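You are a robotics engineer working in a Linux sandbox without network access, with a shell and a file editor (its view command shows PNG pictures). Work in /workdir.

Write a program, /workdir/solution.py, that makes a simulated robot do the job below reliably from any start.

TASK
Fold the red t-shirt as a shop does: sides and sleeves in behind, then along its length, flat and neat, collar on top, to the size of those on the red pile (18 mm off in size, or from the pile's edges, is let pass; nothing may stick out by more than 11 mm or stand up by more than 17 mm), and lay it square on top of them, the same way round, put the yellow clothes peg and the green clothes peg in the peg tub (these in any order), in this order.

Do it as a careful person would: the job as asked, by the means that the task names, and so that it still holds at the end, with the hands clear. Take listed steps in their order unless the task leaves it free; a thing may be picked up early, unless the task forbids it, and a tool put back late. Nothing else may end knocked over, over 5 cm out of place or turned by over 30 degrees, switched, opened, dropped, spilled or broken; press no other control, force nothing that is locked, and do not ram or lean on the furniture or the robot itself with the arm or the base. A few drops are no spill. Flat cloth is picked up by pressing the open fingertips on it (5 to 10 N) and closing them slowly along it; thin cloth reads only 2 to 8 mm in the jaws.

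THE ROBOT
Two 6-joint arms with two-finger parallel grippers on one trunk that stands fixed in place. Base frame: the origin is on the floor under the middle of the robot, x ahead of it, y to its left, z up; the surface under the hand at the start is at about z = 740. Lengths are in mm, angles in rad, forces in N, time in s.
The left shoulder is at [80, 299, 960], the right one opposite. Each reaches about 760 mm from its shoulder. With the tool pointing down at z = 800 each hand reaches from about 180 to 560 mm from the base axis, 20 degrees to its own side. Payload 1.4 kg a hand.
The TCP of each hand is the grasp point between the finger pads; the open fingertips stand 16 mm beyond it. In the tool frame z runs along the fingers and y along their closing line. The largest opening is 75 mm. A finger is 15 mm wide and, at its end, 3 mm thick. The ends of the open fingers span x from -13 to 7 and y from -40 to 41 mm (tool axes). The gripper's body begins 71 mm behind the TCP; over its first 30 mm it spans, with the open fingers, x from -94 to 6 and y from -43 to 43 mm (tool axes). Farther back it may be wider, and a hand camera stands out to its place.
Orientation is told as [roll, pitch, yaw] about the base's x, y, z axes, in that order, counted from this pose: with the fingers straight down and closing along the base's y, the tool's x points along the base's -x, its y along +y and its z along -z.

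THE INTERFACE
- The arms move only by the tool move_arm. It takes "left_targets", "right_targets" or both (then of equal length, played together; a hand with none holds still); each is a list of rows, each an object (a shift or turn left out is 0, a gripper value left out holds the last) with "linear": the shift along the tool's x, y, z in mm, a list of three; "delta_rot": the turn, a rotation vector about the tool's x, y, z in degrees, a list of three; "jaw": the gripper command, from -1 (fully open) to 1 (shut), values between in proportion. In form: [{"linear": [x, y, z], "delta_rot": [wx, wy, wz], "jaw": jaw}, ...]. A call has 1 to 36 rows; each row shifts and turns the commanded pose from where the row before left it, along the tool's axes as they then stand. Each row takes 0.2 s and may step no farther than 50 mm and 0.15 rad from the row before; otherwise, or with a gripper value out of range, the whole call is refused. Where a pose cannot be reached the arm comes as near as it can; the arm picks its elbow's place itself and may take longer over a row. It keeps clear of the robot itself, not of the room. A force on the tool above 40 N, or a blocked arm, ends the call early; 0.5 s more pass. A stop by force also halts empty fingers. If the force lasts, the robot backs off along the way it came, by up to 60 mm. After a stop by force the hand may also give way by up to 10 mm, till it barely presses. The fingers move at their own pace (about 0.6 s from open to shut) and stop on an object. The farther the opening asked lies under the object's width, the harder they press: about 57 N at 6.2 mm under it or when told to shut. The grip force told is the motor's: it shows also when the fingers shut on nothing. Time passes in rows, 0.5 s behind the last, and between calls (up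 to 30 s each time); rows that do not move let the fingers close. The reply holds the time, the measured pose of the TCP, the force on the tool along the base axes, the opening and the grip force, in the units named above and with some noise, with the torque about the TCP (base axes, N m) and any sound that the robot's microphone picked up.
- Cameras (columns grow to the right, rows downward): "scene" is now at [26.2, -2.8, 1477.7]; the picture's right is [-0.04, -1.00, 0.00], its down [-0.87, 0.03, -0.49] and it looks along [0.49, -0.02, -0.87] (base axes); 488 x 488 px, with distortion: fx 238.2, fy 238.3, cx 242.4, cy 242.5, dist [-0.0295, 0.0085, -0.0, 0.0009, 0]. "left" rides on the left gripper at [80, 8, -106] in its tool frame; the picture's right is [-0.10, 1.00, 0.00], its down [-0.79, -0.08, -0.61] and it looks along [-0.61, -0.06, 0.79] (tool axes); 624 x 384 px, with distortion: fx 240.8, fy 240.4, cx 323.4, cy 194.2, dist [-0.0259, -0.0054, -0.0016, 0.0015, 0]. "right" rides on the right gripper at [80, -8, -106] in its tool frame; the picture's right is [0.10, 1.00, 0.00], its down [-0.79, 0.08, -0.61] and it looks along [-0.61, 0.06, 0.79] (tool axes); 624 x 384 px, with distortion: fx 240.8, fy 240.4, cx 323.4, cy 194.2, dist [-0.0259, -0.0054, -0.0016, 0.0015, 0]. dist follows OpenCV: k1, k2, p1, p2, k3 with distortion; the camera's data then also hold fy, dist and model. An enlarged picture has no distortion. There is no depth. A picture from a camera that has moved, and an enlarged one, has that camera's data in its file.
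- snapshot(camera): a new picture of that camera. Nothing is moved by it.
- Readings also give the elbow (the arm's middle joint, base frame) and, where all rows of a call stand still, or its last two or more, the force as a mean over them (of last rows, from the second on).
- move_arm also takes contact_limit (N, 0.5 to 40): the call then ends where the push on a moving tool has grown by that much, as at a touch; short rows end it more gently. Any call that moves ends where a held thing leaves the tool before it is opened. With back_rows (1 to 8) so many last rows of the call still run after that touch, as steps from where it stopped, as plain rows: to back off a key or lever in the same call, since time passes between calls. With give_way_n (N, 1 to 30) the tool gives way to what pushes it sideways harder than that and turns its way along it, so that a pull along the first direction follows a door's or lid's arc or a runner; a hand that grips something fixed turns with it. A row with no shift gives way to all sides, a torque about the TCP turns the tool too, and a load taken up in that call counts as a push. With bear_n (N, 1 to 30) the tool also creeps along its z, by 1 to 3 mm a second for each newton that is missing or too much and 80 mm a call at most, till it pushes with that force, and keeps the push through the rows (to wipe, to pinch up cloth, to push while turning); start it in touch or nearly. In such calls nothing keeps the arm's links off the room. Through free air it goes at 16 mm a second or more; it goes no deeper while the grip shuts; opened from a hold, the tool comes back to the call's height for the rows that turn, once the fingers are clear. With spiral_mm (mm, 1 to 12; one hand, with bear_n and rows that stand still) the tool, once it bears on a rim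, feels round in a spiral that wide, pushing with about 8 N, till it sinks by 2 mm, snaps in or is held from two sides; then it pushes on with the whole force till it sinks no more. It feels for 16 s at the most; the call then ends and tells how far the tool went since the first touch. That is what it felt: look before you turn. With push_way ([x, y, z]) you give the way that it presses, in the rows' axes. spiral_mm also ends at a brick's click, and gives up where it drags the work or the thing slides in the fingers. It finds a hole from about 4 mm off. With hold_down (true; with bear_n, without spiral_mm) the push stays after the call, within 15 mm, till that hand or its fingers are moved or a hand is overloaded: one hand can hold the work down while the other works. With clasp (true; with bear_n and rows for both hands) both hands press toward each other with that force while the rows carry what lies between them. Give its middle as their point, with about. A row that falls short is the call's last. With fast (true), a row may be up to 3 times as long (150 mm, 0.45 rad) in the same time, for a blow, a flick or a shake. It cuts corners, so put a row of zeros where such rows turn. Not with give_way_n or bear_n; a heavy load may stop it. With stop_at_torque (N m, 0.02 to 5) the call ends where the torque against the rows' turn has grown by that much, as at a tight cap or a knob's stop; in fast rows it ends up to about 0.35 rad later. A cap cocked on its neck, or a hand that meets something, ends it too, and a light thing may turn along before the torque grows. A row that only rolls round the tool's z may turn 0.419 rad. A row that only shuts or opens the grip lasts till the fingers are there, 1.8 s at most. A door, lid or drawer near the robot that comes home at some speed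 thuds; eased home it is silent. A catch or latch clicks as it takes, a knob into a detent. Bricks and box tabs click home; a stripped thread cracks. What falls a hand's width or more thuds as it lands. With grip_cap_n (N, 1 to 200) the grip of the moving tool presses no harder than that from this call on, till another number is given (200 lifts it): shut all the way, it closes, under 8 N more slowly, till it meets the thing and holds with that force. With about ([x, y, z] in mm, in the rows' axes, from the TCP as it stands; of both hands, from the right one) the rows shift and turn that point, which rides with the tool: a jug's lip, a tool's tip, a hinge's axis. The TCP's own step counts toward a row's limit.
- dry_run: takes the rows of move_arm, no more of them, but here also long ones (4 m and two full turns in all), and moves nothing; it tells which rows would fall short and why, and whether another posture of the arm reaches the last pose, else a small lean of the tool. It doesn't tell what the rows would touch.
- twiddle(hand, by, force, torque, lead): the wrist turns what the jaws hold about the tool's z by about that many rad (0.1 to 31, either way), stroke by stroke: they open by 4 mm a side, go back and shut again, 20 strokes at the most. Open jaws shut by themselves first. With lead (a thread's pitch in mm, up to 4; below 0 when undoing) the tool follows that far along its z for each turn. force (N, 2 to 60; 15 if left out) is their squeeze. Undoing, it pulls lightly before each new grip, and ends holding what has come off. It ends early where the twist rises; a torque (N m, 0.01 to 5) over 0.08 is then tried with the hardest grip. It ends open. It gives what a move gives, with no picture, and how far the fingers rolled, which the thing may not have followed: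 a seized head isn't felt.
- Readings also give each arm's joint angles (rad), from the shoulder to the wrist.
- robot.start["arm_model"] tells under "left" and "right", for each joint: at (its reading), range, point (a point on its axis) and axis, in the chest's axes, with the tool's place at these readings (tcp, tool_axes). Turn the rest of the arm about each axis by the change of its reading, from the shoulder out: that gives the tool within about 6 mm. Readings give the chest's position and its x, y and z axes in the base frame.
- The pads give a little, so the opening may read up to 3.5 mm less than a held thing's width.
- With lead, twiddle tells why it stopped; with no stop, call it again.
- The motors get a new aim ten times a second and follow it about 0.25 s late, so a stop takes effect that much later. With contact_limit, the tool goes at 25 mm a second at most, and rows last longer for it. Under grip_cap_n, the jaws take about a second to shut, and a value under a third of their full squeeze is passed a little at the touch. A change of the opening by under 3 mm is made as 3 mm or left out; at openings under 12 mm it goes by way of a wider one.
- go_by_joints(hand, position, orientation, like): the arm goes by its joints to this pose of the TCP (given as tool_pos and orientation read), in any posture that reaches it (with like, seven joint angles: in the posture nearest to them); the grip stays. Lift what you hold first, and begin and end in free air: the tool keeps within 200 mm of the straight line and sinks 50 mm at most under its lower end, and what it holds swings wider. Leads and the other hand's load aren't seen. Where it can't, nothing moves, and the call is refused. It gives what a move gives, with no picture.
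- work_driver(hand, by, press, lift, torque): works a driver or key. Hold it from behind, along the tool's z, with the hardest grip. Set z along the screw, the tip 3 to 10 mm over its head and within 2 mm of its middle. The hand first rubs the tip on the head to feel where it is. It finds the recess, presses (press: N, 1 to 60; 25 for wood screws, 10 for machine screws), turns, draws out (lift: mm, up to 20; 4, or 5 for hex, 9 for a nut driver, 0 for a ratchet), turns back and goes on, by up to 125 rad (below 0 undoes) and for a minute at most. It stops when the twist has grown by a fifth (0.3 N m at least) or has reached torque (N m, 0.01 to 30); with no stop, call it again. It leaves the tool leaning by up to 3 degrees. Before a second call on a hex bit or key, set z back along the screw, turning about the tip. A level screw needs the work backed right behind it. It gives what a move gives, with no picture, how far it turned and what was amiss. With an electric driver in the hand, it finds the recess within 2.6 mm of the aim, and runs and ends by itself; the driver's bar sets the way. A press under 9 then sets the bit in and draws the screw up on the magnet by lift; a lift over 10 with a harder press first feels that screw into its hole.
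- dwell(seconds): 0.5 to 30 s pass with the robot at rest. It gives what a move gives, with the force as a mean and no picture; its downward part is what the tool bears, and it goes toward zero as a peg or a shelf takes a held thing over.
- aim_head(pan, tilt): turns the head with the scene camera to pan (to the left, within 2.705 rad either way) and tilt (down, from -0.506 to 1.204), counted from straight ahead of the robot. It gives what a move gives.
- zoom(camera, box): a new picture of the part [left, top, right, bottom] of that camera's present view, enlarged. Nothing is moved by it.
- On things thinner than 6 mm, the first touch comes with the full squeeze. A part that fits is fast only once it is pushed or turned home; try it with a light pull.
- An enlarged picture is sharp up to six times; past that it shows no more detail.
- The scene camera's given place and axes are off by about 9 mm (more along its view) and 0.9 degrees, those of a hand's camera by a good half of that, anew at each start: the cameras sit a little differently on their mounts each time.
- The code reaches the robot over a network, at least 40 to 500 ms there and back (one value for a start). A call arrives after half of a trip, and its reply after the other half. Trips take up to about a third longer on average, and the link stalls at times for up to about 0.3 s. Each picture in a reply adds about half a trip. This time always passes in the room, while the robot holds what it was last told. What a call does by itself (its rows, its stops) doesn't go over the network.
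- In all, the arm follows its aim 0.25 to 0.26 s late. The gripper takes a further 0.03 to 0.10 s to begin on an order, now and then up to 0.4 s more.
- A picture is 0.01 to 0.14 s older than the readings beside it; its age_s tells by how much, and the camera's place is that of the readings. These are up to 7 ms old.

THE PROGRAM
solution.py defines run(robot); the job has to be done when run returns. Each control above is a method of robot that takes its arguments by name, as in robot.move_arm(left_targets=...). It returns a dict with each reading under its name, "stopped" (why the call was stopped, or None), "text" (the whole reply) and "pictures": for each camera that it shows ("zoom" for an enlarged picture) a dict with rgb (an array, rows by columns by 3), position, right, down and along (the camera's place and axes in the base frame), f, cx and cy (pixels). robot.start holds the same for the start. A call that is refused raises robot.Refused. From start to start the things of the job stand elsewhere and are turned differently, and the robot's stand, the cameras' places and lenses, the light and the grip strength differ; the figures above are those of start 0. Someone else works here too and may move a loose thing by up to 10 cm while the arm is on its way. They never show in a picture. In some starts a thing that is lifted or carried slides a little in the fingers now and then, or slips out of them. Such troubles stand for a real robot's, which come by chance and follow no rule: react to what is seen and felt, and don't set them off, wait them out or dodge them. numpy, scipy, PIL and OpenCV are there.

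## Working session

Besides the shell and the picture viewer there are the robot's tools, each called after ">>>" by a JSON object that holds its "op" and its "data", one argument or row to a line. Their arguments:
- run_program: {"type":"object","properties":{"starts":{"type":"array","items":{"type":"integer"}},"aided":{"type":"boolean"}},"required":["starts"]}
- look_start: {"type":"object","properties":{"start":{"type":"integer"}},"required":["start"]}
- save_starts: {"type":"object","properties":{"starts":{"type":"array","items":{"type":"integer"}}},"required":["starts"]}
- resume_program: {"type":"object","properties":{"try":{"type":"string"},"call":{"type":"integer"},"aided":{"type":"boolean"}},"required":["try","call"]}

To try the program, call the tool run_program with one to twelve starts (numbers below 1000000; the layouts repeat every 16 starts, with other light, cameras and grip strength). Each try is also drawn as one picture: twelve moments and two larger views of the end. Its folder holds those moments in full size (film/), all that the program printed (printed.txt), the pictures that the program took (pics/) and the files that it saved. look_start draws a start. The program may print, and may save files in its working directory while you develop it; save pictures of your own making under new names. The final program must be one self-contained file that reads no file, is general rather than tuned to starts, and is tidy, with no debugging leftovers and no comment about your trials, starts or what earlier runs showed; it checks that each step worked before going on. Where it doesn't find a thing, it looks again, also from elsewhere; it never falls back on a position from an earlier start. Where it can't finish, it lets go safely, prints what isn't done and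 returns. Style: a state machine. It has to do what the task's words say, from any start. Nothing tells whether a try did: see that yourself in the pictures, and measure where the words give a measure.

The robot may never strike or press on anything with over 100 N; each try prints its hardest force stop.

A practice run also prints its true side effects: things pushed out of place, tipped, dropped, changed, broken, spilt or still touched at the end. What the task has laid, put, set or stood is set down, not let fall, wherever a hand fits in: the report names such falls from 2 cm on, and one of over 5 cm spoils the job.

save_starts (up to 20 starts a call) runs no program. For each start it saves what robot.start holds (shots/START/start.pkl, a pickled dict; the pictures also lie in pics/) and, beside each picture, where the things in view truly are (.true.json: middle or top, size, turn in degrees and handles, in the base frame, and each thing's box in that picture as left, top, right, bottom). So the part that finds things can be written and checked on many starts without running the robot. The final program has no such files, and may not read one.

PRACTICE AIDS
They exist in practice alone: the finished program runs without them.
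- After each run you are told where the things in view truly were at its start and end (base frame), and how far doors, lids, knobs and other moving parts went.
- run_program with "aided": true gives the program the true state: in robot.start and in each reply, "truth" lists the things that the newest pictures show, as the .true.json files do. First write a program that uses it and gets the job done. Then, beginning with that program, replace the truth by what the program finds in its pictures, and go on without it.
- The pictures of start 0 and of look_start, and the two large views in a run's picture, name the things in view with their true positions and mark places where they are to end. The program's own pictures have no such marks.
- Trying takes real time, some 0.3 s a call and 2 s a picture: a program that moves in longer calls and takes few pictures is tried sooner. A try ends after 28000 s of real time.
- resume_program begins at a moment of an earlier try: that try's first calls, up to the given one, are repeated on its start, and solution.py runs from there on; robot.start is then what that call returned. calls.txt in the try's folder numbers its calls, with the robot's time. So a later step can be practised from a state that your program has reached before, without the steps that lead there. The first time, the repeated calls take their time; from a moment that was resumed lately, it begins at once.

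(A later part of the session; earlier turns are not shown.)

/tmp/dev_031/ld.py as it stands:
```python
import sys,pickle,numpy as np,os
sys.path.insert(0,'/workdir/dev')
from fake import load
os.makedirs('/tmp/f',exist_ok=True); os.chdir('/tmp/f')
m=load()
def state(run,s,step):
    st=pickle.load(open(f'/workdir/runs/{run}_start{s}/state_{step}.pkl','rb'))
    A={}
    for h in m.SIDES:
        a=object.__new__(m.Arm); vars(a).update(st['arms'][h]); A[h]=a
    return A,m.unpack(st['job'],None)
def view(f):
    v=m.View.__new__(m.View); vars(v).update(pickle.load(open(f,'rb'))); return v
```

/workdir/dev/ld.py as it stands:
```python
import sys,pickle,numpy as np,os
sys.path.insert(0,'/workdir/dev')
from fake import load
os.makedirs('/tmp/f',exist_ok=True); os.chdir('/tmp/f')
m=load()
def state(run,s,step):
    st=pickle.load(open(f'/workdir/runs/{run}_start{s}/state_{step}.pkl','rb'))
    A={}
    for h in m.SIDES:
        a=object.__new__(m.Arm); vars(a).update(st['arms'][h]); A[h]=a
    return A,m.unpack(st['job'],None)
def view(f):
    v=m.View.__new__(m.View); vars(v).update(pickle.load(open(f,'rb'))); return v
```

View /workdir/runs/039_start137/film.png

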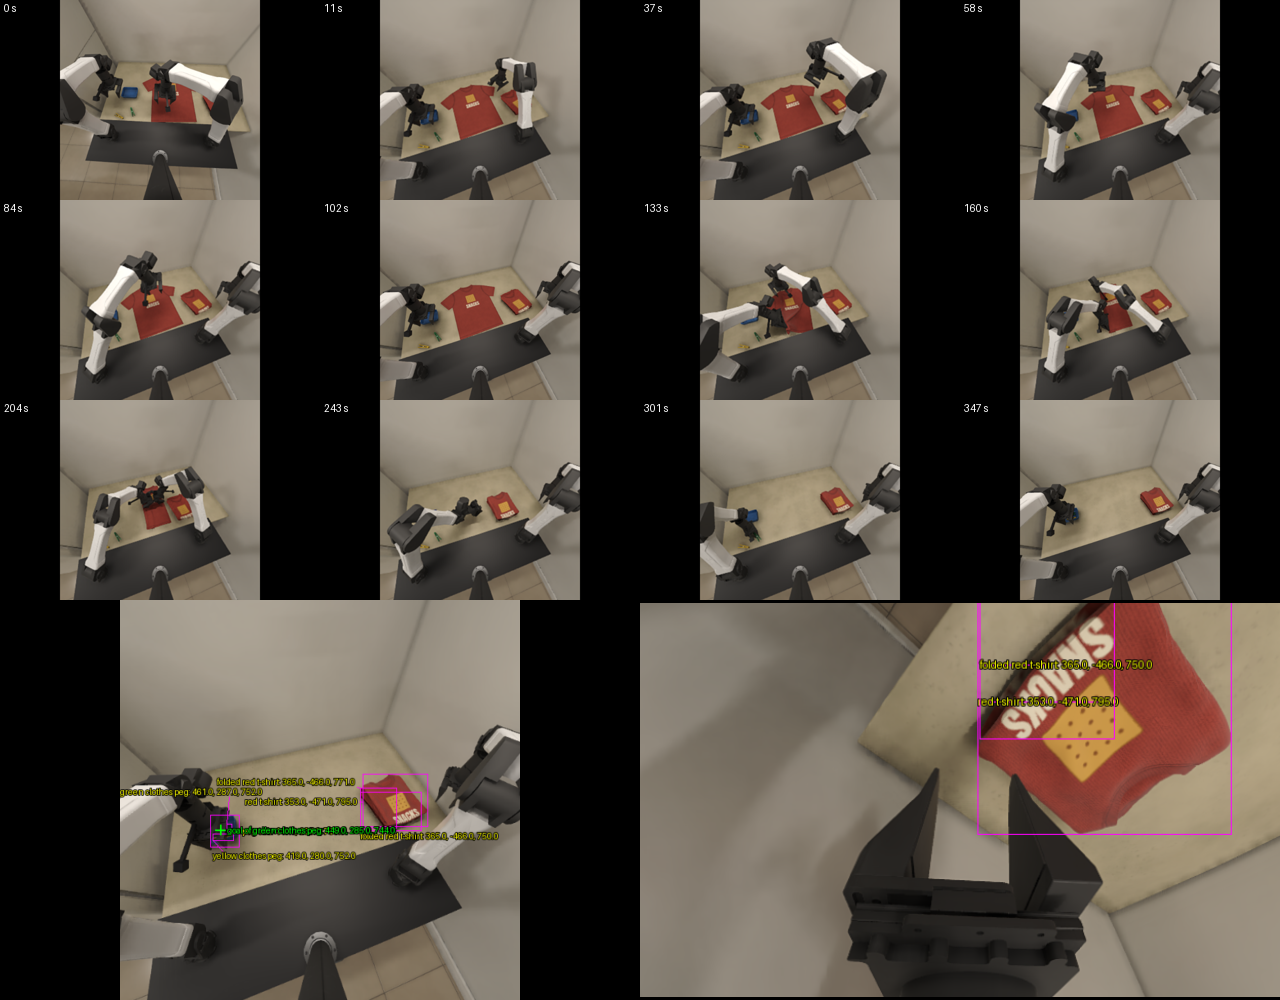

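```bash
cd /workdir; for r in 033 034 035 036 039; do echo "== $r"; for d in $(ls -d runs/${r}_* | sort -t t -k3 -n); do s=${d##*start}; echo "$s L$((s%16)) $(grep -h 'VARIANT' $d/log.txt | head -1 | cut -c1-60) $(grep -h 'strip widths' $d/log.txt | tail -1| sed 's/length.*edges//') $(grep -h '^packet' $d/log.txt | cut -c1-70) $(grep -h 'TOP laid' $d/log.txt)"; done; done; grep -n "SIDE_WAY\s*=\|FRONT_WAY\s*=\|STRIP_WIDTH\s*=" runs/03[3-9]_start*/solution.py | awk -F: '{split($1,a,"_"); print a[1], $3}' | sort -u
```

```text
== 033
48 L0 VARIANT 0 ACE 0.3 straight strip widths [204.1 196.4]  [  99.8 -102.4] packet [-128.8 -102.9] [125.8 111.2] [254.7 214. ] print [-34.3   2.9] 
49 L1 VARIANT 1 ECA 0.42 roll strip widths [198.5 200.8]  [ 99. -99.] packet [-123.  -111.6] [121. 111.] [244.  222.7] print [-35.1   5.2] 0 
50 L2 VARIANT 2 ACE 0.3 roll strip widths [212.5 199.2]  [ 102.4 -104.2]  
51 L3 VARIANT 3 ECA 0.42 straight strip widths [199.  201.6]  [  99.5 -100.3] packet [-131.8 -107.5] [114.2 109.6] [246.  217.1] print [-31.    2.8] 
53 L5 VARIANT 5 EAC 0.3 straight strip widths [209.7 195.5]  [ 100.1 -101.2] packet [-133.8 -116.3] [120.7 109.6] [254.5 225.9] print [-34.4  -4.2] 
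54 L6 VARIANT 6 CEA 0.42 straight strip widths [196.7 202.6]  [ 98.9 -99.9] packet [-127.8 -112.5] [121.5 108.7] [249.3 221.2] print [-38.8   7.4] 
55 L7 VARIANT 7 CAE 0.3 straight strip widths [210.7 204.4]  [ 103.1 -104.3] packet [-124.8 -108.2] [123.8 112.6] [248.6 220.8] print [-33.4  12. ] 
56 L8 VARIANT 8 CAE 0.3 roll strip widths [224.5 212.6]  [ 108.8 -110.5] packet [-127.3 -117.4] [116.7 136.5] [244.  253.8] print [-36.2  11.8] 
57 L9 VARIANT 9 AEC 0.42 roll   
60 L12 VARIANT 12 AEC 0.42 straight strip widths [199.  186.8]  [ 96.  -95.3] packet [-128.   -96.4] [131.6 110.1] [259.6 206.5] print [-30.5   0.5] 
62 L14 VARIANT 14 EAC 0.3 roll strip widths [197.8 209.3]  [ 101.3 -105. ] packet [-135.5 -108.2] [118.7 115. ] [254.2 223.3] print [-38.   11.9] 
68 L4 VARIANT 4 CEA 0.42 roll strip widths [195.8 228.3]  [ 107.  -113.6] packet [-118.7 -119.1] [131.2 116.8] [250. 236.] print [-51.5   8.8] 5 
== 034
69 L5 VARIANT 5 (28, 0) 13.0 13.0 strip widths [219.3 224.5]  [ 111.5 -113.1] packet [-131.8 -121.5] [125.5 129.9] [257.3 251.5] print [-40.8  18.2] TOP laid 817.0
70 L6 VARIANT 6 (28, 0) 13.0 13.0 strip widths [206.  219.3]  [ 106.7 -108.6] packet [-122.4 -124.6] [131.1 115.1] [253.4 239.7] print [-49.9  11.4] TOP laid 820.0
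72 L8 VARIANT 8 (28, 0) 13.0 13.0 strip widths [200.4 195.4]  [ 98.6 -99.3] packet [-116.9 -105.2] [133.7 110.1] [250.6 215.3] print [-25.1  11.6] TOP laid 817.0
73 L9 VARIANT 9 (28, 28) 13.0 13.0 strip widths [195.5 193.8]  [ 96.8 -97.8] packet [-124.2 -109. ] [123.6 109.8] [247.8 218.8] print [-29.   -8.1] TOP laid 815.0
76 L12 VARIANT 12 (28, 28) 13.0 13.0 strip widths [203.5 210.3]  [ 102.7 -106.4] packet [-130.3 -104.7] [135.3 129.4] [265.6 234.2] print [-35.5  22.7] TOP laid 822.0
77 L13 VARIANT 13 (28, 28) 13.0 13.0 strip widths [205.4 177.3]  [ 93.7 -97.5] packet [-134.3  -97.9] [130.  112.4] [264.3 210.3] print [-36.9  14.9] TOP laid 822.0
79 L15 VARIANT 15 (28, 0) 13.0 13.0   
80 L0 VARIANT 0 (28, 28) 13.0 13.0 strip widths [200.  180.7]  [ 94.5 -96.4] packet [-132.5  -96.7] [137.8 109.5] [270.3 206.2] print [-31.5  -2.6] TOP laid 820.0
81 L1 VARIANT 1 (28, 0) 13.0 13.0 strip widths [212.5 208.5]  [ 105.3 -106.8] packet [-125.8 -112.3] [130.  111.7] [255.8 224. ] print [-32.4  13. ] TOP laid 818.0
82 L2 VARIANT 2 (28, 0) 13.0 13.0 strip widths [195.9 190.3]  [ 95.9 -97.3] packet [-127.4  -98.1] [129.3 109.4] [256.8 207.4] print [-36.    7.7] TOP laid 820.0
83 L3 VARIANT 3 (28, 28) 13.0 13.0 strip widths [204.6 199.3]  [ 101.  -102.7] packet [-129.5 -103.5] [121.8 109.7] [251.3 213.2] print [-25.8  -0.7] TOP laid 823.0
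84 L4 VARIANT 4 (28, 28) 13.0 13.0 strip widths [203.7 228.3]  [ 108.2 -110. ] packet [-137.3 -125. ] [122.8 128.9] [260.1 254. ] print [-47.8  13.1] TOP laid 821.0
== 035
== 036
79 L15 VARIANT 15 ABCB strip widths [208.7 188.8]  [  98.2 -101.8] packet [-130.3 -110.1] [130.8 119. ] [261.1 229.1] print [-27.2   8.4] TOP laid 818.0
85 L5 VARIANT 5 BCAB strip widths [206.9 193.9]  [  96.5 -102.1] packet [-127.6 -112. ] [136.2 111.3] [263.8 223.3] print [-29.7  -4.8] TOP laid 819.0
86 L6 VARIANT 6 CABB strip widths [195.8 220. ]  [ 104.6 -105.4] packet [-128.4 -118.2] [137.6 115.7] [266.  233.9] print [-54.3  12.9] TOP laid 822.0
88 L8 VARIANT 8 CABB strip widths [199.3 208.9]  [ 101.6 -102.7] packet [-124.5 -111.5] [121.4 109.7] [245.8 221.2] print [-30.6   3.3] TOP laid 819.0
91 L11 VARIANT 11 CABB strip widths [197.5 193. ]  [ 97.7 -98. ] packet [-127.6 -102.9] [132.  110.9] [259.6 213.8] print [-31.9   8.9] TOP laid 819.0
92 L12 VARIANT 12 ABCB strip widths [200.1 181.5]  [ 93.3 -95.7] packet [-127.5 -101. ] [126.3 110.2] [253.8 211.2] print [-35.9   2.4] TOP laid 821.0
93 L13 VARIANT 13 BCAB strip widths [203.2 185. ]  [ 95.2 -98.9] packet [-133.7 -106.1] [128.1 111.4] [261.8 217.5] print [-23.5   3. ] TOP laid 828.0
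96 L0 VARIANT 0 CABB strip widths [202.7 204.7]  [ 103.2 -104.8] packet [-125.2 -118.9] [123.1 112.5] [248.3 231.4] print [-38.9  10.6] TOP laid 815.0
97 L1 VARIANT 1 BCAB strip widths [201.2 198.8]  [100.4 -99.1] packet [-128.9 -123.3] [127.8 109.1] [256.8 232.4] print [-46.8   2.8] TOP laid 820.0
98 L2 VARIANT 2 BCAB strip widths [198.4 187.3]  [ 95.9 -97. ] packet [-121.4 -107.9] [121.1 110.2] [242.6 218. ] print [-40.    0.4] TOP laid 818.0
99 L3 VARIANT 3 ABCB strip widths [196.9 206.7]  [ 101.5 -102.4] packet [-127.6 -107.2] [127.8 118.8] [255.4 226. ] print [-36.8  16.1] TOP laid 819.0
100 L4 VARIANT 4 ABCB strip widths [188.5 201.5]  [  96.9 -100.4] packet [-134.7 -104.3] [132.9 110.5] [267.6 214.8] print [-37.7  11.6] TOP laid 818.0
== 039
130 L2 VARIANT 2 strip widths [188.1 196.1]  [  95.3 -101.7] packet [-116.  -113.6] [136.3 109.5] [252.3 223.1] print [-31.8  10.4] TOP laid 832.0
131 L3 VARIANT 3 strip widths [192.9 188.6]  [ 94.2 -96.8] packet [-132.7  -96.1] [133.  113.4] [265.7 209.4] print [-31.5  15.4] TOP laid 822.0
132 L4 VARIANT 4 strip widths [187.6 197.5]  [ 94.9 -98.5] packet [-140.  -113.3] [123.4 115.8] [263.4 229.1] print [-34.1  21.8] TOP laid 824.0
133 L5 VARIANT 5 strip widths [205.6 175.9]  [ 93.8 -93.7] packet [-131.2  -96.8] [128.  117.3] [259.2 214.1] print [-40.2   4.7] TOP laid 822.0
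134 L6 VARIANT 6 strip widths [197.6 205.8]  [ 100.5 -102.4] packet [-127.1 -102.2] [124.5 120.9] [251.6 223.1] print [-40.6  14.5] TOP laid 814.0
135 L7 VARIANT 7 strip widths [201.7 194.5]  [ 98.3 -99.8] packet [-130.  -105.9] [119.4 114.4] [249.3 220.3] print [-40.3  10.8] TOP laid 818.0
137 L9 VARIANT 9 strip widths [202.  193.5]  [ 98.2 -97.1] packet [-123.1 -112.1] [119.3 109.9] [242.5 222.1] print [-38.3  -2.8] TOP laid 816.0
138 L10 VARIANT 10 strip widths [191.5 182.9]  [ 92.8 -95.6] packet [-134.5  -95.4] [137.2 110.2] [271.7 205.7] print [-37.2  18.4] TOP laid 827.0
139 L11 VARIANT 11 strip widths [198.3 185.2]  [ 94.1 -96.5] packet [-130.6  -95.6] [133.  111.7] [263.7 207.3] print [-37.1  12.2] TOP laid 819.0
140 L12 VARIANT 12 strip widths [198.7 183.8]  [ 93.6 -96.5] packet [-128.3 -106.4] [129.3 109.8] [257.6 216.2] print [-32.7   2. ] TOP laid 818.0
141 L13 VARIANT 13 strip widths [198.2 182.7]  [ 93.5 -95.4] packet [-133.5  -96.7] [131.5 109.7] [265.1 206.4] print [-26.5   3.4] TOP laid 821.0
142 L14 VARIANT 14 strip widths [199.9 183.4]  [ 95.7 -98.3] packet [-122.5 -109.3] [110.3 116.4] [232.8 225.7] print [-35.5   0.5] TOP laid 819.0
runs/033 STRIP_WIDTH = 208.0     # between the two side folds
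runs/034 FRONT_WAY = 214.0
runs/034 SIDE_WAY = np.array([[230, 416], [215, 395], [195, 382], [115, 325], [0, 213.0]])
runs/034 STRIP_WIDTH = 208.0      # between the two side folds
runs/036 FRONT_WAY = 214.0
runs/036 SIDE_WAY = np.array([[230, 416], [215, 395], [195, 382], [115, 325], [0, 213.0]])
runs/036 STRIP_WIDTH = 208.0      # between the two side folds
runs/037 FRONT_WAY = 214.0
runs/037 SIDE_WAY = np.array([[240, 416], [236, 392], [130, 345], [0, 213.0]])
runs/037 STRIP_WIDTH = 208.0      # between the two side folds
runs/038 FRONT_WAY = 214.0
runs/038 SIDE_WAY = np.array([[240, 416], [236, 392], [130, 345], [0, 213.0]])
runs/038 STRIP_WIDTH = 208.0      # between the two side folds
runs/039 FRONT_WAY = 214.0
runs/039 SIDE_WAY = np.array([[240, 416], [236, 392], [130, 345], [0, 213.0]])
runs/039 STRIP_WIDTH = 208.0      # between the two side foldsls: cannot access 'runs/035_*': No such file or directory
```

```bash
cd /workdir; cat dev/t_strip.py; for s in 130 133 134 138 141; do echo "== $s"; awk '/===== take_shirt/{f=1} /===== fetch_pile/{f=0} f' runs/039_start$s/log.txt | grep -v -E "^  #|^  File|^    " | cut -c1-170; done
```

```text
import sys; sys.path.insert(0,'/workdir/dev')
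from ld import *
import glob,re
np.set_printoptions(precision=1,suppress=True)
out=[]
m.log=lambda *a:out.append(a)
for run in sys.argv[1:]:
  for d in sorted(glob.glob(f'/workdir/runs/{run}_start*')):
    fs=sorted(glob.glob(f'{d}/v*_strip.pkl')); st=f'{d}/state_fold_sides.pkl'
    if not fs or not os.path.exists(st): continue
    J=m.unpack(pickle.load(open(st,'rb'))['job'],None); out.clear()
    S=m.Strip(view(fs[-1]),J['lane'],J['pile'])
    line=[l for l in open(d+'/log.txt') if re.match(r'seen v\d+_strip',l)][-1]
    neck=re.search(r'neck (\[.*?\]|None)',line)
    print(d[-12:],'len',round(S.length),'prints',out[0][1],'collar',round(S.collar),'true neck',neck and neck.group(1), 'widths',S.widths)
== 130
===== take_shirt 105 101.5 wall 16093
shirt again [0.2 0.3] -0.05278291633112265 1.0
pinch left [ 261.8 -161.8  743.2] [11.5 -5.7]
closed left [-1.5  0.5  0.7] 2.6 [-1.1  2.6  9.6]
upper [ 229.8 -161.7  772.5] [ 663.8 -161.3] [ 662.7 -144.9] 1.5673609078858686 1.0
pinch right [ 662.7 -144.9  746.5] [10.6 34.4]
closed right [-5.7 -2.  -3.2] 4.0 [-4.7 -0.4  9.3]
===== fold_sides 127 129.9 wall 16343
left at [ 218.4   36.3 1138.7] err [ 6.9  0.2 -1.5] w 2.6 tool z [ -6.4 -65.7 -75.1]
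right at [ 658.8   38.8 1148.7] err [ -2.5   2.9 -23. ] w 4.0 tool z [ 90.   39.9 -17.7]
left at [ 214.6 -201.6  941.4] err [  3.6   2.3 -11.7] w 2.6 tool z [ -8.4 -80.6 -58.6]
right at [ 655.5 -206.   942.6] err [ -6.3  -2.  -10.4] w 4.0 tool z [ 60.5   9.5 -79.1]
left at [218.    8.9 752.9] err [ 2.5 -1.2 -0.3] w 2.6 tool z [-38.1 -28.2 -88. ]
right at [654.2   9.1 749.7] err [-3.1 -0.8 -3.3] w 4.0 tool z [ 72.6   8.5 -68.2]
prints [array([335.4,   1.8])]
seen v08_strip scene [214.9 -79.5] -1.0 top_z 784.0 neck [476, 12, 742] own [[11, 27, 742], [56, 27, 742], [379, -11, 741], [383, -49, 758]]
strip widths [188.1 196.1] length 495.4400866259301 490.36321206003464 edges [  95.3 -101.7]
== 133
===== take_shirt 105 121.3 wall 16095
shirt again [-0.   0.2] -0.021971931374365653 1.0
pinch left [ 298.9 -181.4  744.2] [-24.7  14.3]
closed left [-2.3  4.1  1. ] 2.8 [-1.2  1.7  9.3]
upper [ 240.8 -181.2  772.5] [ 670.8 -193.2] [ 663.3 -162.2] 3.81174269135697 1.0
pinch right [ 663.3 -162.2  746.2] [10.1 31.5]
closed right [-5.2 -2.6 -2.2] 3.1 [-1.9 -1.5  9.7]
===== fold_sides 127 153.3 wall 16426
left at [ 258.    19.2 1137.6] err [ 6.8  0.4 -2.8] w 2.5 tool z [ 20.4 -65.9 -72.4]
right at [ 690.3   -3.1 1162.2] err [-6.   3.8 -9.3] w 3.1 tool z [ 93.3  34.5 -10.2]
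left at [ 244.  -213.1  939. ] err [  7.1   7.6 -14. ] w 2.5 tool z [ 18.7 -79.2 -58.1]
right at [ 679.1 -247.4  939.3] err [ -4.   -0.9 -13.6] w 2.9 tool z [ 65.7   6.6 -75.1]
left at [259.3 -14.2 755.5] err [ 5.7 -6.8  2.4] w 2.5 tool z [-38.4 -27.7 -88.1]
right at [687.1 -33.1 752.8] err [-3.7 -0.4 -0.1] w 2.9 tool z [ 75.5   5.3 -65.3]
prints [array([334.3, -13.4])]
seen v08_strip scene [ 244.6 -103.6] -1.3 top_z 767.0 neck [470, -2, 742] own [[-7, 62, 738], [6, -55, 733], [381, 14, 741], [376, -56, 757]]
strip widths [205.6 175.9] length 485.9241793018818 489.0 edges [ 93.8 -93.7]
== 134
===== take_shirt 88 92.3 wall 16045
shirt again [0.  0.3] -0.10290296372908675 1.0
pinch left [ 209.9 -144.1  745.9] [ 11.3 -28.6]
closed left [-1.8 -0.5  1.7] 3.0 [ 2.3 -4.6  9.5]
pinch right [ 626.9 -145.5  745.5] [10.6 25.8]
closed right [-6.5  1.4 -5.2] 3.2 [-3.3 -1.2  6.5]
===== fold_sides 105 120.4 wall 16278
left at [ 235.6   36.4 1136.2] err [ 4.1  0.3 -4.8] w 3.0 tool z [-24.8 -77.3 -58.4]
right at [ 658.    40.8 1147.6] err [ -3.4   4.9 -23.4] w 3.2 tool z [ 89.8  40.1 -17.9]
left at [ 234.4 -202.6  938.8] err [  3.4   1.3 -14.3] w 3.0 tool z [-44.3 -74.5 -49.9]
right at [ 655.5 -207.3  941.7] err [ -6.3  -3.2 -11.2] w 3.2 tool z [ 60.8   9.2 -78.9]
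left at [233.6   6.3 754.7] err [-1.9 -3.8  1.6] w 3.0 tool z [-40.4 -29.6 -86.5]
right at [653.   11.7 751.7] err [-4.3  1.8 -1.3] w 3.2 tool z [ 72.1   8.7 -68.7]
prints [array([336.7,   2.2])]
seen v06_strip scene [206.8 -88.6] 0.4 top_z 763.0 neck [477, 10, 742] own [[3, 41, 742], [9, -20, 741], [396, 25, 741], [391, -56, 755]]
strip widths [197.6 205.8] length 493.4558404962757 491.7089403676516 edges [ 100.5 -102.4]
== 138
===== take_shirt 88 83.6 wall 16043
shirt again [-0.3  0.3] -0.04322968753259946 1.0
pinch left [ 224.7 -137.4  745.9] [ 13.  -28.6]
closed left [-2.6 -0.3  0.4] 2.7 [-2.7  2.9  8.6]
pinch right [ 645.5 -125.8  746.2] [12.1 31.5]
closed right [-6.2  1.4 -2.7] 2.7 [-0.9 -0.9  8. ]
===== fold_sides 105 110.4 wall 16273
left at [ 233.5   35.1 1136.3] err [ 6.  -1.1 -4.6] w 2.5 tool z [-24.8 -77.  -58.7]
right at [ 658.7   37.1 1155.6] err [ -2.6   1.1 -15.5] w 2.7 tool z [ 90.2  40.  -16.3]
left at [ 229.3 -203.2  940.8] err [  2.3   0.6 -12.2] w 2.5 tool z [-44.3 -74.6 -49.8]
right at [ 657.9 -203.   943.9] err [-4.   1.  -9.1] w 2.5 tool z [ 61.2   9.8 -78.5]
left at [231.1   5.7 753.2] err [-0.4 -4.4  0.1] w 2.5 tool z [-40.1 -28.9 -86.9]
right at [652.5   9.7 749.7] err [-4.9 -0.3 -3.3] w 2.5 tool z [ 72.3   8.6 -68.6]
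prints [array([339.9,  -6.2])]
seen v06_strip scene [203.7 -83.2] -0.4 top_z 767.0 neck [478, 1, 742] own [[-1, 41, 742], [6, -11, 741], [390, 17, 741], [388, -57, 752]]
strip widths [191.5 182.9] length 497.18303109140913 494.9408270257305 edges [ 92.8 -95.6]
== 141
===== take_shirt 105 138.3 wall 16124
shirt again [-0.   0.2] -0.08375717984655084 1.0
pinch left [ 243.  -142.6  743.9] [  0.3 -11.5]
closed left [-3.2  2.6  1. ] 3.0 [-2.7  3.3  7.6]
upper [ 229.  -142.5  772.5] [ 659.  -140.5] [ 664.3 -133.9] 2.2268854136068064 1.0
pinch right [ 664.3 -133.9  746.5] [11.4 34.4]
closed right [-5.8  0.1 -5.3] 3.0 [-5.3 -0.8  7.4]
===== fold_sides 127 173.2 wall 16424
left at [ 223.6   38.5 1133.8] err [ 8.   2.4 -6.6] w 3.0 tool z [-14.6 -66.1 -73.7]
right at [ 659.1   42.1 1148.6] err [ -2.3   6.1 -23.1] w 3.0 tool z [ 89.8  40.3 -17.7]
left at [ 217.6 -201.3  941. ] err [  2.6   2.5 -11.9] w 3.0 tool z [-18.7 -77.7 -60.1]
right at [ 654.6 -205.1  938.9] err [ -7.3  -1.1 -14.2] w 3.0 tool z [ 59.9   9.6 -79.5]
left at [220.8   5.4 755.4] err [ 1.3 -4.8  2.4] w 3.0 tool z [-38.9 -29.8 -87.2]
right at [652.7  11.8 751.1] err [-4.7  1.8 -1.9] w 3.0 tool z [ 72.5   8.9 -68.3]
prints [array([338.8,  -9.1])]
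seen v08_strip scene [211.  -87.6] 2.2 top_z 768.0 neck [474, -4, 742] own [[-2, 59, 742], [-2, -21, 741], [384, 29, 741], [385, -46, 751]]
strip widths [198.2 182.7] length 490.56353476422225 490.56353476422225 edges [ 93.5 -95.4]
```

```bash
cd /workdir; cat dev/o_lay.py; ls runs/036_start88; grep -h -E "^LAY|truth" runs/036_start{88,92,93}/log.txt | cut -c1-220; cat dev/lanev.py; cat dev/tops.py
```

```text
ORDER = [4, 5, 6, 12, 13, 0, 3, 2, 8, 15, 1, 11, 9, 7, 10, 14]
WAYS = dict(A=[[230, 416], [215, 395], [195, 382], [115, 325], [0, 213.0]],
            B=[[240, 416], [236, 392], [130, 345], [0, 213.0]],
            C=[[265, 404], [260, 376], [120, 338], [0, 213.0]])
def setup(job):
    k = ORDER.index(job.lay) if job.lay in ORDER else 0
    job.ways = ('ABC' * 2)[k % 3:k % 3 + 3] + 'B'
    globals().update(DIPS=(28, 14))
    log('VARIANT', job.lay, job.ways)
def tru(job, name, pic=True):
    if pic: save_view(name, job.eyes.close_up(job.lane.world(rectangle(520, 420) + [270, 20]), 20))
    t = job.body.robot.seen.get('red t-shirt')
    if t:
        f = lambda p: np.r_[job.lane.local(job.shirt0.world(job.true0.local(np.array(p)))), p[2] - TABLE].round().astype(int).tolist()
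        log('TRU', name, 'own', [f(p) for p in t['own_corners']], 'neck', f(t['neck']), 'top', t['top_z'] - TABLE, 'hands', *[np.r_[job.lane.local(a.pose()[0]), a.pose()[0][2] - TABLE].round().astype(int).tolist() for a in job.body.arms.values()])
def fold_sides(job):
    fold = job.fold
    for i, w in enumerate(job.ways):
        globals()['SIDE_WAY'] = np.array(WAYS[w])
        try:
            fold.sweep((lambda t: fold.lay_side(1 - t)) if i else fold.hang, 10 if i else 15, (0, 0, -0.7), (0.3, 0.5, 0))
        except Barred:
            log('BARRED way', w)
            if i: continue
            globals()['SIDE_WAY'] = np.array(WAYS['B']); fold.sweep(fold.hang, 15, (0, 0, -0.7), (0.3, 0.5, 0))
        tru(job, f'up{i}{w}0', False); tru(job, f'up{i}{w}')
        fold.sweep(fold.lay_side, 10, (0, -0.1, -0.95), (0.15, 0.5, 0))
        tru(job, f'turn{i}{w}')
    fold.sweep(fold.lay_front, 13, (0, -0.4, -0.3), (0.3, 0.55, -0.2), straight=0)
    tru(job, 'front')
    withdraw(job.body, SIDES)
    job.see_strip()
Job.fold_sides = fold_sides
def top(job, name):
    t = job.body.robot.seen.get('red t-shirt'); log('TOP', name, t and t['top_z'])
    P = job.body.robot.piles.get(True)
    if t and P:
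        F = Frame(P['centre'], np.radians(P['yaw'] + 90)); f = lambda p: np.r_[F.local(np.array(p)), p[2]].round().astype(int).tolist()
        log('REL', name, 'centre', f(t['centre']), 'corners', [f(p) for p in t['corners']], 'own', [f(p) for p in t['own_corners']])
def side(job, name):
    try:
        yaw = job.pile.angle - np.pi / 2
        job.body.travel({'left': (at(job.pile.world([0, 190]), 850), attitude(yaw + 0.15, 1.15))})
        save_view(name, job.eyes.hand_view('left'))
    except Barred as e: log('side barred', e)
_check = Job.check_shirt
def check_shirt(job):
    try: _check(job)
    finally:
        top(job, 'laid'); side(job, 'side1'); job.park(['left'])
Job.check_shirt = check_shirt
def after(job, state):
    if state == 'return_pile':
        v = job.eyes.look_at('right', at(job.pile.origin, 790), 260); save_view('close', v); top(job, 'end')
c2.jpg
c2.pkl
c3.jpg
c3.pkl
calls.txt
close.jpg
close.pkl
film
film.png
front.jpg
front.pkl
log.txt
pics
printed.txt
side1.jpg
side1.pkl
solution.py
state_calibrate.pkl
state_check_shirt.pkl
state_clear_lane.pkl
state_end.pkl
state_fetch_pile.pkl
state_fold_sides.pkl
state_lay_on_pile.pkl
state_put_pegs.pkl
state_return_pile.pkl
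state_survey.pkl
state_take_middle.pkl
state_take_shirt.pkl
turn0C.jpg
turn0C.pkl
turn1A.jpg
turn1A.pkl
turn2B.jpg
turn2B.pkl
turn3B.jpg
turn3B.pkl
up0C.jpg
up0C.pkl
up1A.jpg
up1A.pkl
up2B.jpg
up2B.pkl
up3B.jpg
up3B.pkl
v01_spread_shirt.jpg
v01_spread_shirt.pkl
v02_pile.jpg
v02_pile.pkl
v03_tub.jpg
v03_tub.pkl
v04_tub.jpg
v04_tub.pkl
v05_green_peg.jpg
v05_green_peg.pkl
v06_yellow_peg.jpg
v06_yellow_peg.pkl
v07_strip.jpg
v07_strip.pkl
v08_pile.jpg
v08_pile.pkl
v09_pile.jpg
v09_pile.pkl
v10_shirts_print.jpg
v10_shirts_print.pkl
v11_load.jpg
v11_load.pkl
v12_pile.jpg
v12_pile.pkl
v13_pile.jpg
v13_pile.pkl
v14_pile.jpg
v14_pile.pkl
v15_tub.jpg
v15_tub.pkl
v16_tub.jpg
v16_tub.pkl
v17_green_peg.jpg
v17_green_peg.pkl
v18_yellow_peg.jpg
v18_yellow_peg.pkl
v19_green_peg.jpg
v19_green_peg.pkl
v20_tub.jpg
v20_tub.pkl
v21_green_peg.jpg
v21_green_peg.pkl
v22_yellow_peg.jpg
v22_yellow_peg.pkl
v23_tub.jpg
v23_tub.pkl
v24_yellow_peg.jpg
v24_yellow_peg.pkl
c2 truth top 1065.0 neck [353.0, -85.0, 834.0] own [[353, -71, 826], [333, -91, 837], [356, -65, 899], [372, -113, 908]]
c3 truth top 1048.0 neck [475.0, -311.0, 826.0] own [[449, -290, 817], [469, -314, 824], [461, -288, 889], [507, -321, 897]]
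c2 truth top 1065.0 neck [413.0, -97.0, 841.0] own [[394, -67, 828], [394, -102, 820], [390, -70, 897], [435, -123, 907]]
c3 truth top 1048.0 neck [498.0, -321.0, 829.0] own [[467, -304, 814], [479, -332, 807], [470, -302, 882], [525, -343, 896]]
c2 truth top 1059.0 neck [415.0, -91.0, 834.0] own [[362, -57, 821], [369, -100, 817], [362, -84, 889], [413, -109, 900]]
c3 truth top 1048.0 neck [487.0, -304.0, 829.0] own [[458, -268, 824], [464, -307, 808], [463, -298, 882], [515, -309, 888]]
"""lanev.py RUN NAME [z] -> top views in the lane's frame"""
import sys,re,glob,os; sys.path.insert(0,'/workdir/dev')
from tops import *
run=sys.argv[1]; name=sys.argv[2]; z=float(sys.argv[3]) if len(sys.argv)>3 else 743; ims=[]
only=os.environ.get('ONLY','').split()
for d in sorted(glob.glob(f'/workdir/runs/{run}*'),key=lambda d:int(re.findall(r'\d+',d)[-1])):
    st=f'{d}/state_fold_sides.pkl'
    if only and d.split('start')[-1] not in only: continue
    for f in sorted(glob.glob(f'{d}/{name}.pkl')):
        p=pickle.load(open(st,'rb'))['job']['lane'][1]; F=Frame(p['origin'],p['angle']); s=float(os.environ.get('S',1.15))
        im=view(f).plan(F,np.arange(580,-60,-s),np.arange(150,-200,-s),z).copy()
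        for v in (100,0,-100): cv2.line(im,(int((150-v)/s),0),(int((150-v)/s),2000),(0,0,255),1)
        cv2.putText(im,d.split('start')[-1]+' '+os.path.basename(f)[:-4],(4,16),0,0.6,(0,0,0),2); ims.append(im)
grid(ims,min(int(os.environ.get('C',6)),len(ims)))
"""tops.py COLS x0 x1 y0 y1 scale z files(pkl)... -> /tmp/a.png top views"""
import sys,pickle; sys.path.insert(0,'/workdir/dev')
from p1_core import *
def view(f):
    v=View.__new__(View); vars(v).update(pickle.load(open(f,'rb'))); return v
def top(v,x0,x1,y0,y1,s,z,label=''):
    im=v.plan(Frame((0,0),0),np.arange(x1,x0,-s),np.arange(y1,y0,-s),z).copy()
    for x in range(int(np.ceil(x0/100))*100,int(x1),100):
        r=int((x1-x)/s); im[r:r+1,::6]=(0,0,255); cv2.putText(im,str(x),(2,r),0,0.35,(0,0,255))
    for y in range(int(np.ceil(y0/100))*100,int(y1),100):
        r=int((y1-y)/s); im[::6,r:r+1]=(0,0,255); cv2.putText(im,str(y),(r,10),0,0.35,(0,0,255))
    cv2.putText(im,label,(4,im.shape[0]-6),0,0.5,(0,120,0),2); return im
def grid(ims,cols):
    ims=ims+[np.zeros_like(ims[0])]*(-len(ims)%cols)
    cv2.imwrite('/tmp/a.png',np.vstack([np.hstack(ims[i:i+cols]) for i in range(0,len(ims),cols)])[:,:,::-1])
if __name__=='__main__':
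    import os
    a=[float(v) for v in sys.argv[2:8]]
    grid([top(view(f),*a,f.split('start')[-1][:-4]) for f in sys.argv[8:] if os.path.exists(f)],int(sys.argv[1]))
```

```bash
cd /workdir; for s in 86 88 92 93 98 100; do echo "== $s $(grep -h 'strip widths' runs/036_start$s/log.txt | cut -c1-30)"; grep -h -E "^TRU (turn3|front|up3B )" runs/036_start$s/log.txt | cut -c1-220; done; cd dev; S=1.15 python3 lanev.py 036 turn3B
```

```text
== 86 strip widths [195.8 220. ] len
TRU up3B own [[5, 121, 338], [24, 129, 124], [412, 143, 60], [400, 174, 260]] neck [480, 144, 341] top 430.0 hands [29, 124, 397] [451, 130, 414]
TRU turn3B own [[2, -110, 141], [19, -14, 2], [407, 9, 3], [395, -113, 38]] neck [483, -116, 113] top 211.0 hands [29, -115, 199] [451, -119, 200]
TRU front own [[3, 46, 2], [19, -5, 2], [406, 20, 1], [389, -51, 15]] neck [484, 9, 13] top 29.0 hands [28, 93, 15] [451, 95, 11]
== 88 strip widths [199.3 208.9] len
TRU up3B own [[10, 121, 342], [18, 105, 127], [407, 107, 47], [407, 153, 258]] neck [484, 120, 326] top 425.0 hands [16, 122, 398] [456, 125, 410]
TRU turn3B own [[4, -116, 146], [11, -29, 2], [396, 29, 1], [394, -100, 45]] neck [479, -131, 110] top 206.0 hands [13, -115, 204] [451, -119, 200]
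TRU front own [[2, 54, 2], [13, -26, 1], [397, 45, 1], [394, -49, 9]] neck [480, 12, 2] top 23.0 hands [15, 90, 18] [449, 94, 11]
== 92 strip widths [200.1 181.5] len
TRU up3B own [[6, 120, 328], [8, 99, 133], [393, 129, 44], [402, 161, 258]] neck [472, 155, 320] top 422.0 hands [10, 122, 398] [456, 125, 413]
TRU turn3B own [[5, -109, 130], [1, -25, 1], [380, 40, 5], [399, -105, 45]] neck [478, -103, 102] top 209.0 hands [10, -113, 202] [453, -120, 203]
TRU front own [[3, 36, 2], [2, -22, 1], [386, 53, 1], [399, -46, 16]] neck [480, 1, 5] top 26.0 hands [14, 91, 15] [454, 93, 20]
== 93 strip widths [203.2 185. ] len
TRU up3B own [[8, 125, 338], [16, 95, 128], [404, 101, 50], [408, 154, 263]] neck [484, 125, 326] top 430.0 hands [17, 123, 396] [452, 127, 415]
TRU turn3B own [[0, -110, 139], [-3, -39, 2], [399, 9, 6], [394, -96, 42]] neck [473, -125, 99] top 203.0 hands [13, -112, 201] [448, -117, 197]
TRU front own [[5, 49, 3], [1, -29, 1], [405, 26, 1], [397, -44, 17]] neck [479, 4, 2] top 27.0 hands [16, 94, 14] [448, 96, 12]
== 98 strip widths [198.4 187.3] len
TRU up3B own [[11, 129, 339], [20, 111, 129], [407, 149, 53], [407, 156, 252]] neck [484, 148, 332] top 425.0 hands [13, 122, 398] [454, 124, 407]
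TRU turn3B own [[4, -105, 138], [6, -30, 2], [397, 17, 3], [390, -96, 43]] neck [482, -108, 114] top 211.0 hands [10, -112, 199] [450, -116, 203]
TRU front own [[4, 43, 2], [6, -24, 1], [398, 23, 1], [393, -52, 12]] neck [481, 14, 3] top 25.0 hands [13, 91, 16] [448, 97, 13]
== 100 strip widths [188.5 201.5] len
TRU up3B own [[2, 122, 342], [1, 106, 149], [385, 121, 61], [394, 144, 256]] neck [468, 126, 339] top 430.0 hands [14, 123, 399] [453, 125, 426]
TRU turn3B own [[-4, -115, 142], [-10, -68, 2], [369, 30, 3], [384, -102, 37]] neck [465, -117, 114] top 215.0 hands [11, -114, 199] [453, -122, 206]
TRU front own [[-10, 57, 2], [-9, -57, 2], [364, 53, 1], [380, -66, 12]] neck [462, 12, 4] top 33.0 hands [15, 91, 16] [449, 95, 9]
```

View /tmp/a.png

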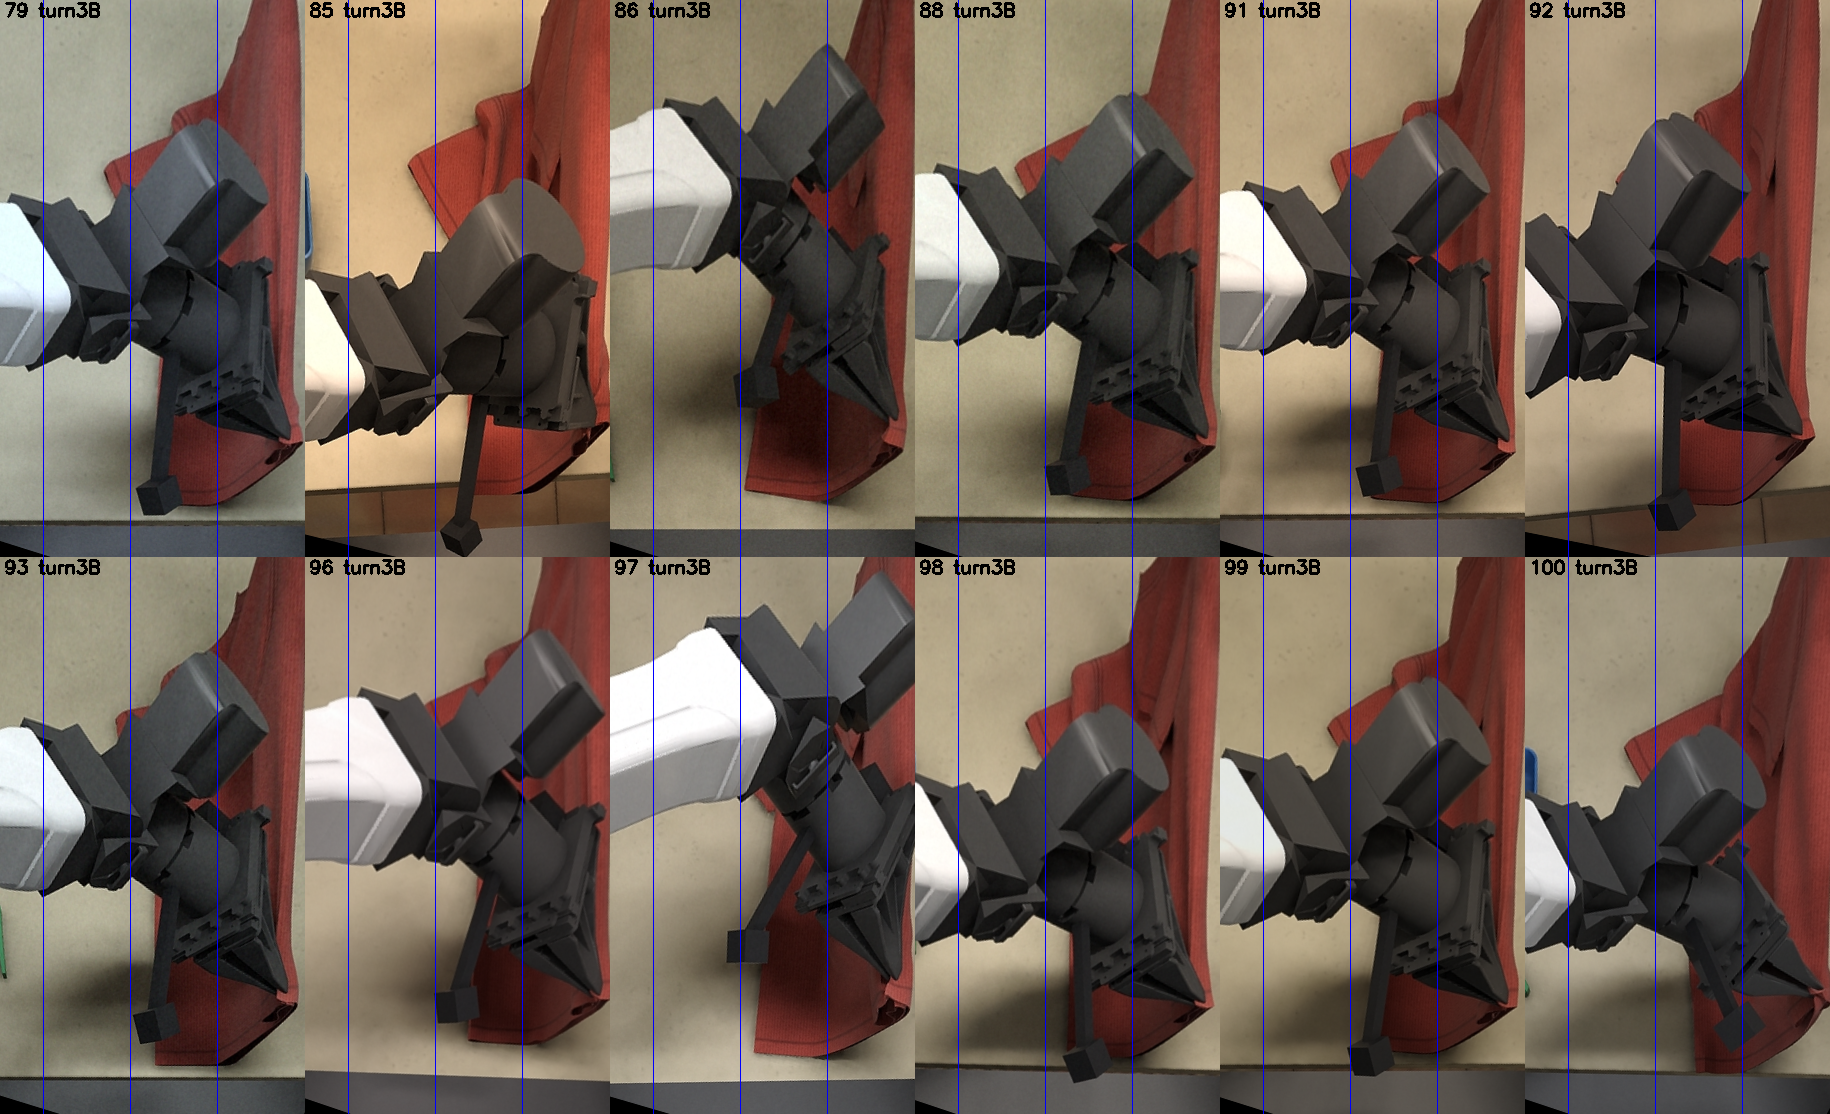

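```bash
cd /workdir; f=$(ls runs/032_*/solution.py | head -1); grep -n -i -A22 "def pat" $f | cut -c1-200; grep -h -E "^TOP" runs/032_*/log.txt | tr '\n' ' '; grep -h -E "^TOP" runs/033_*/log.txt | tr '\n' ' '; f=$(ls runs/033_*/solution.py | head -1); grep -n -i -B2 -A14 "roll" $f | tail -50 | cut -c1-200
```

```text
738:def patches(view, colour, z):
739-    """The patches of a colour on the level z: the frame, size and outline of each, and the share of red round it.
740-
741-    What lies outside the picture counts as red.
742-    """
743-    plan = table_plan(view, z)
744-    red = is_red(plan) | ~plan.any(axis=2)
745-    mask = cv2.morphologyEx(COLOURS[colour](*channels(plan)).astype(np.uint8), cv2.MORPH_CLOSE,
746-                            cv2.getStructuringElement(cv2.MORPH_ELLIPSE, (9, 9)))
747-    for points in contours(cv2.morphologyEx(mask, cv2.MORPH_OPEN, np.ones((2, 2))))[:12]:
748-        centre, size, angle = cv2.minAreaRect(points.astype(np.float32))
749-        frame, size = Frame(centre, np.radians(angle) + (size[1] > size[0]) * np.pi / 2), np.sort(size)[::-1] + CELL
750-        around = np.clip(GRID.local(rim(frame, size + 16)) / CELL, 0, np.array(red.shape) - 1).astype(int)
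751-        yield frame, size, red[tuple(around.T)].mean(), points
752-
753-
754-def find_peg(view, colour):
755-    """The place of a peg, with u along it, or None."""
756-    for frame, (length, width), red, points in patches(view, colour, TABLE + 9):
757-        steep = np.linalg.norm(frame.origin - view.place[:2]) < 2.5 * (view.place[2] - TABLE)
758-        if steep and 68 < length < 108 and 12 < width < 44 and (colour != "yellow" or red < 0.35):
759-            moments = cv2.moments(points.astype(np.float32))
760-            return Frame(frame.origin, np.arctan2(2 * moments["mu11"], moments["mu20"] - moments["mu02"]) / 2)
--
1652:def pat(job):
1653-    body, arm = job.body, job.right
1654-    for v in (-50, 50):
1655-        point, tool = at(job.pile.world([-100, v]), PILE_TOP + 8), attitude(job.pile.angle, -0.2)
1656-        body.travel({'right': (point + 70 * UP, tool)}, {'right': 70})
1657-        q = arm.reach((point, tool), 0.5); q = q + arm.give(q, -6 * UP)
1658-        up = [arm.reach((point + h * UP, tool), 0.5) for h in (45, 25, 10)]
1659-        body.run({'right': up + [q, q, q] + up[::-1] + [arm.reach((point + 70 * UP, tool), 0.5)]})
1660-def after(job, state):
1661-    if state == 'check_shirt':
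1662-        log('TRUTH', job.body.robot.seen.get('red t-shirt'), job.body.robot.piles)
1663-        side(job, 'side1')
1664-        if job.lay % 2 == 0:
1665-            pat(job); job.park(['right']); save_view('side2', job.eyes.hand_view('left')); job.eyes.scene(); top(job, 'patted')
1666-        job.park(['left'])
1667-    if state == 'return_pile':
1668-        v = job.eyes.look_at('right', at(job.pile.origin, 790), 260); save_view('close', v)
1669-        log('FINAL', job.body.robot.seen.get('red t-shirt'), job.body.robot.piles); top(job, 'end')
TOP side1 821.0 TOP patted 819.0 TOP end 819.0 TOP side1 818.0 TOP end 818.0 TOP side1 825.0 TOP patted 824.0 TOP end 824.0 TOP side1 819.0 TOP end 824.0 TOP side1 820.0 TOP patted 820.0 TOP end 819.0 TOP side1 822.0 TOP patted 822.0 TOP end 822.0 TOP side1 826.0 TOP end 825.0 TOP side1 818.0 TOP patted 818.0 TOP end 819.0 TOP side1 817.0 TOP end 824.0 TOP side1 815.0 TOP patted 815.0 TOP end 814.0 TOP side1 815.0 TOP patted 815.0 TOP end 815.0 1071-COLLAR_PART = 242.0     # from the collar to the cross fold
1072-RIDGE = 44.0            # of the cloth on each side of the cross fold, this much stands between the fingers
1073:INSIDE, SPREAD, INWARD, LIFT, PINCH_PITCH = 48.0, 3.0, 0.3, "roll", 0.5
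1074-TAUT, HEIGHT, TRAVEL = 14, 213, 214
1075-FETCH_FORCE, RETURN_FORCE = 9.0, 8.0
1076-PEG_GRIP, PEG_LIFT = 28.0, 56.0
1077-
1078-
1079-class Job:
1080-    """The steps of the job. Each raises Trouble if it finds that it has not worked."""
1081-
1082-    def __init__(self, robot):
1083-        self.body = Body(robot)
1084-        self.eyes = Eyes(self.body)
1085-        self.left, self.right = self.body.arms["left"], self.body.arms["right"]
1086-        self.shirt = self.home = self.pile = self.tub = self.lane = self.strip = self.load = None
1087-        self.pegs = {}
--
1340-
1341-        back = max(-200, 245 - line.origin[0])
1342:        if LIFT == "roll":
1343-            lift = [over_lane(-40, 90, 0.1, 0.3), over_lane(back + 60, 130, 0.2, 0.5), over_lane(back, 130, 0.3, 0.5),
1344-                    over_lane(back + 90, 235, 0.2, 1), over_lane(back + 110, 275, 0.2, 1)]
1345-        elif LIFT == "peel":
1346-            lift = [over_lane(25, 90, 0.1, 0.5), over_lane(70, 190, 0.1, 1), over_lane(70, 275, 0.2, 1)]
1347-        else:
1348-            lift = [over_lane(0, 90, 0.1, 0.5), over_lane(0, 275, 0.2, 1)]
1349-        hold.move(lift, 24)
1350-        shot(self, 'c2')  # DEV
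1351-        hold.move([over_pile(0.08, 1.17, 0.3, 1), over_pile(-0.07, 1.15, 0.3, 1)], 22)
1352-        shot(self, 'c3')  # DEV
1353-        hold.move([over_pile(*knot) for knot in ((-0.04, 1.0, 0.3, 1), (0.26, 0.885, 0.3, 1), (0.61, 0.6, 0.35, 0.8),
1354-                                                 (0.91, 0.25, 0.35, 0.3), (1.02, 0.06, 0.35, 0))], 16)
1355-        hold.release()
1356-
--
1693-    v = ORDER.index(job.lay) if job.lay in ORDER else 0
1694-    job.order = ['ACE', 'CEA', 'EAC', 'AEC', 'CAE', 'ECA'][v % 6]
1695:    globals().update(INWARD=[0.3, 0.42][v % 2], LIFT=['roll', 'straight'][v // 2 % 2])
1696-    STATES['check_shirt'] = (1, None, None)
1697-    log('VARIANT', job.lay, job.order, INWARD, LIFT)
1698-def top(job, name):
1699-    t = job.body.robot.seen.get('red t-shirt'); log('TOP', name, t and t['top_z'])
1700-def after(job, state):
1701-    if state == 'check_shirt':
1702-        log('TRUTH', job.body.robot.seen.get('red t-shirt'), job.body.robot.piles)
1703-        try:
1704-            job.body.travel({'left': (at(job.pile.world([0, 190]), 850), attitude(job.pile.angle - np.pi / 2 + 0.15, 1.15))})
1705-            save_view('side1', job.eyes.hand_view('left'))
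1706-        except Barred as e: log('side barred', e)
```

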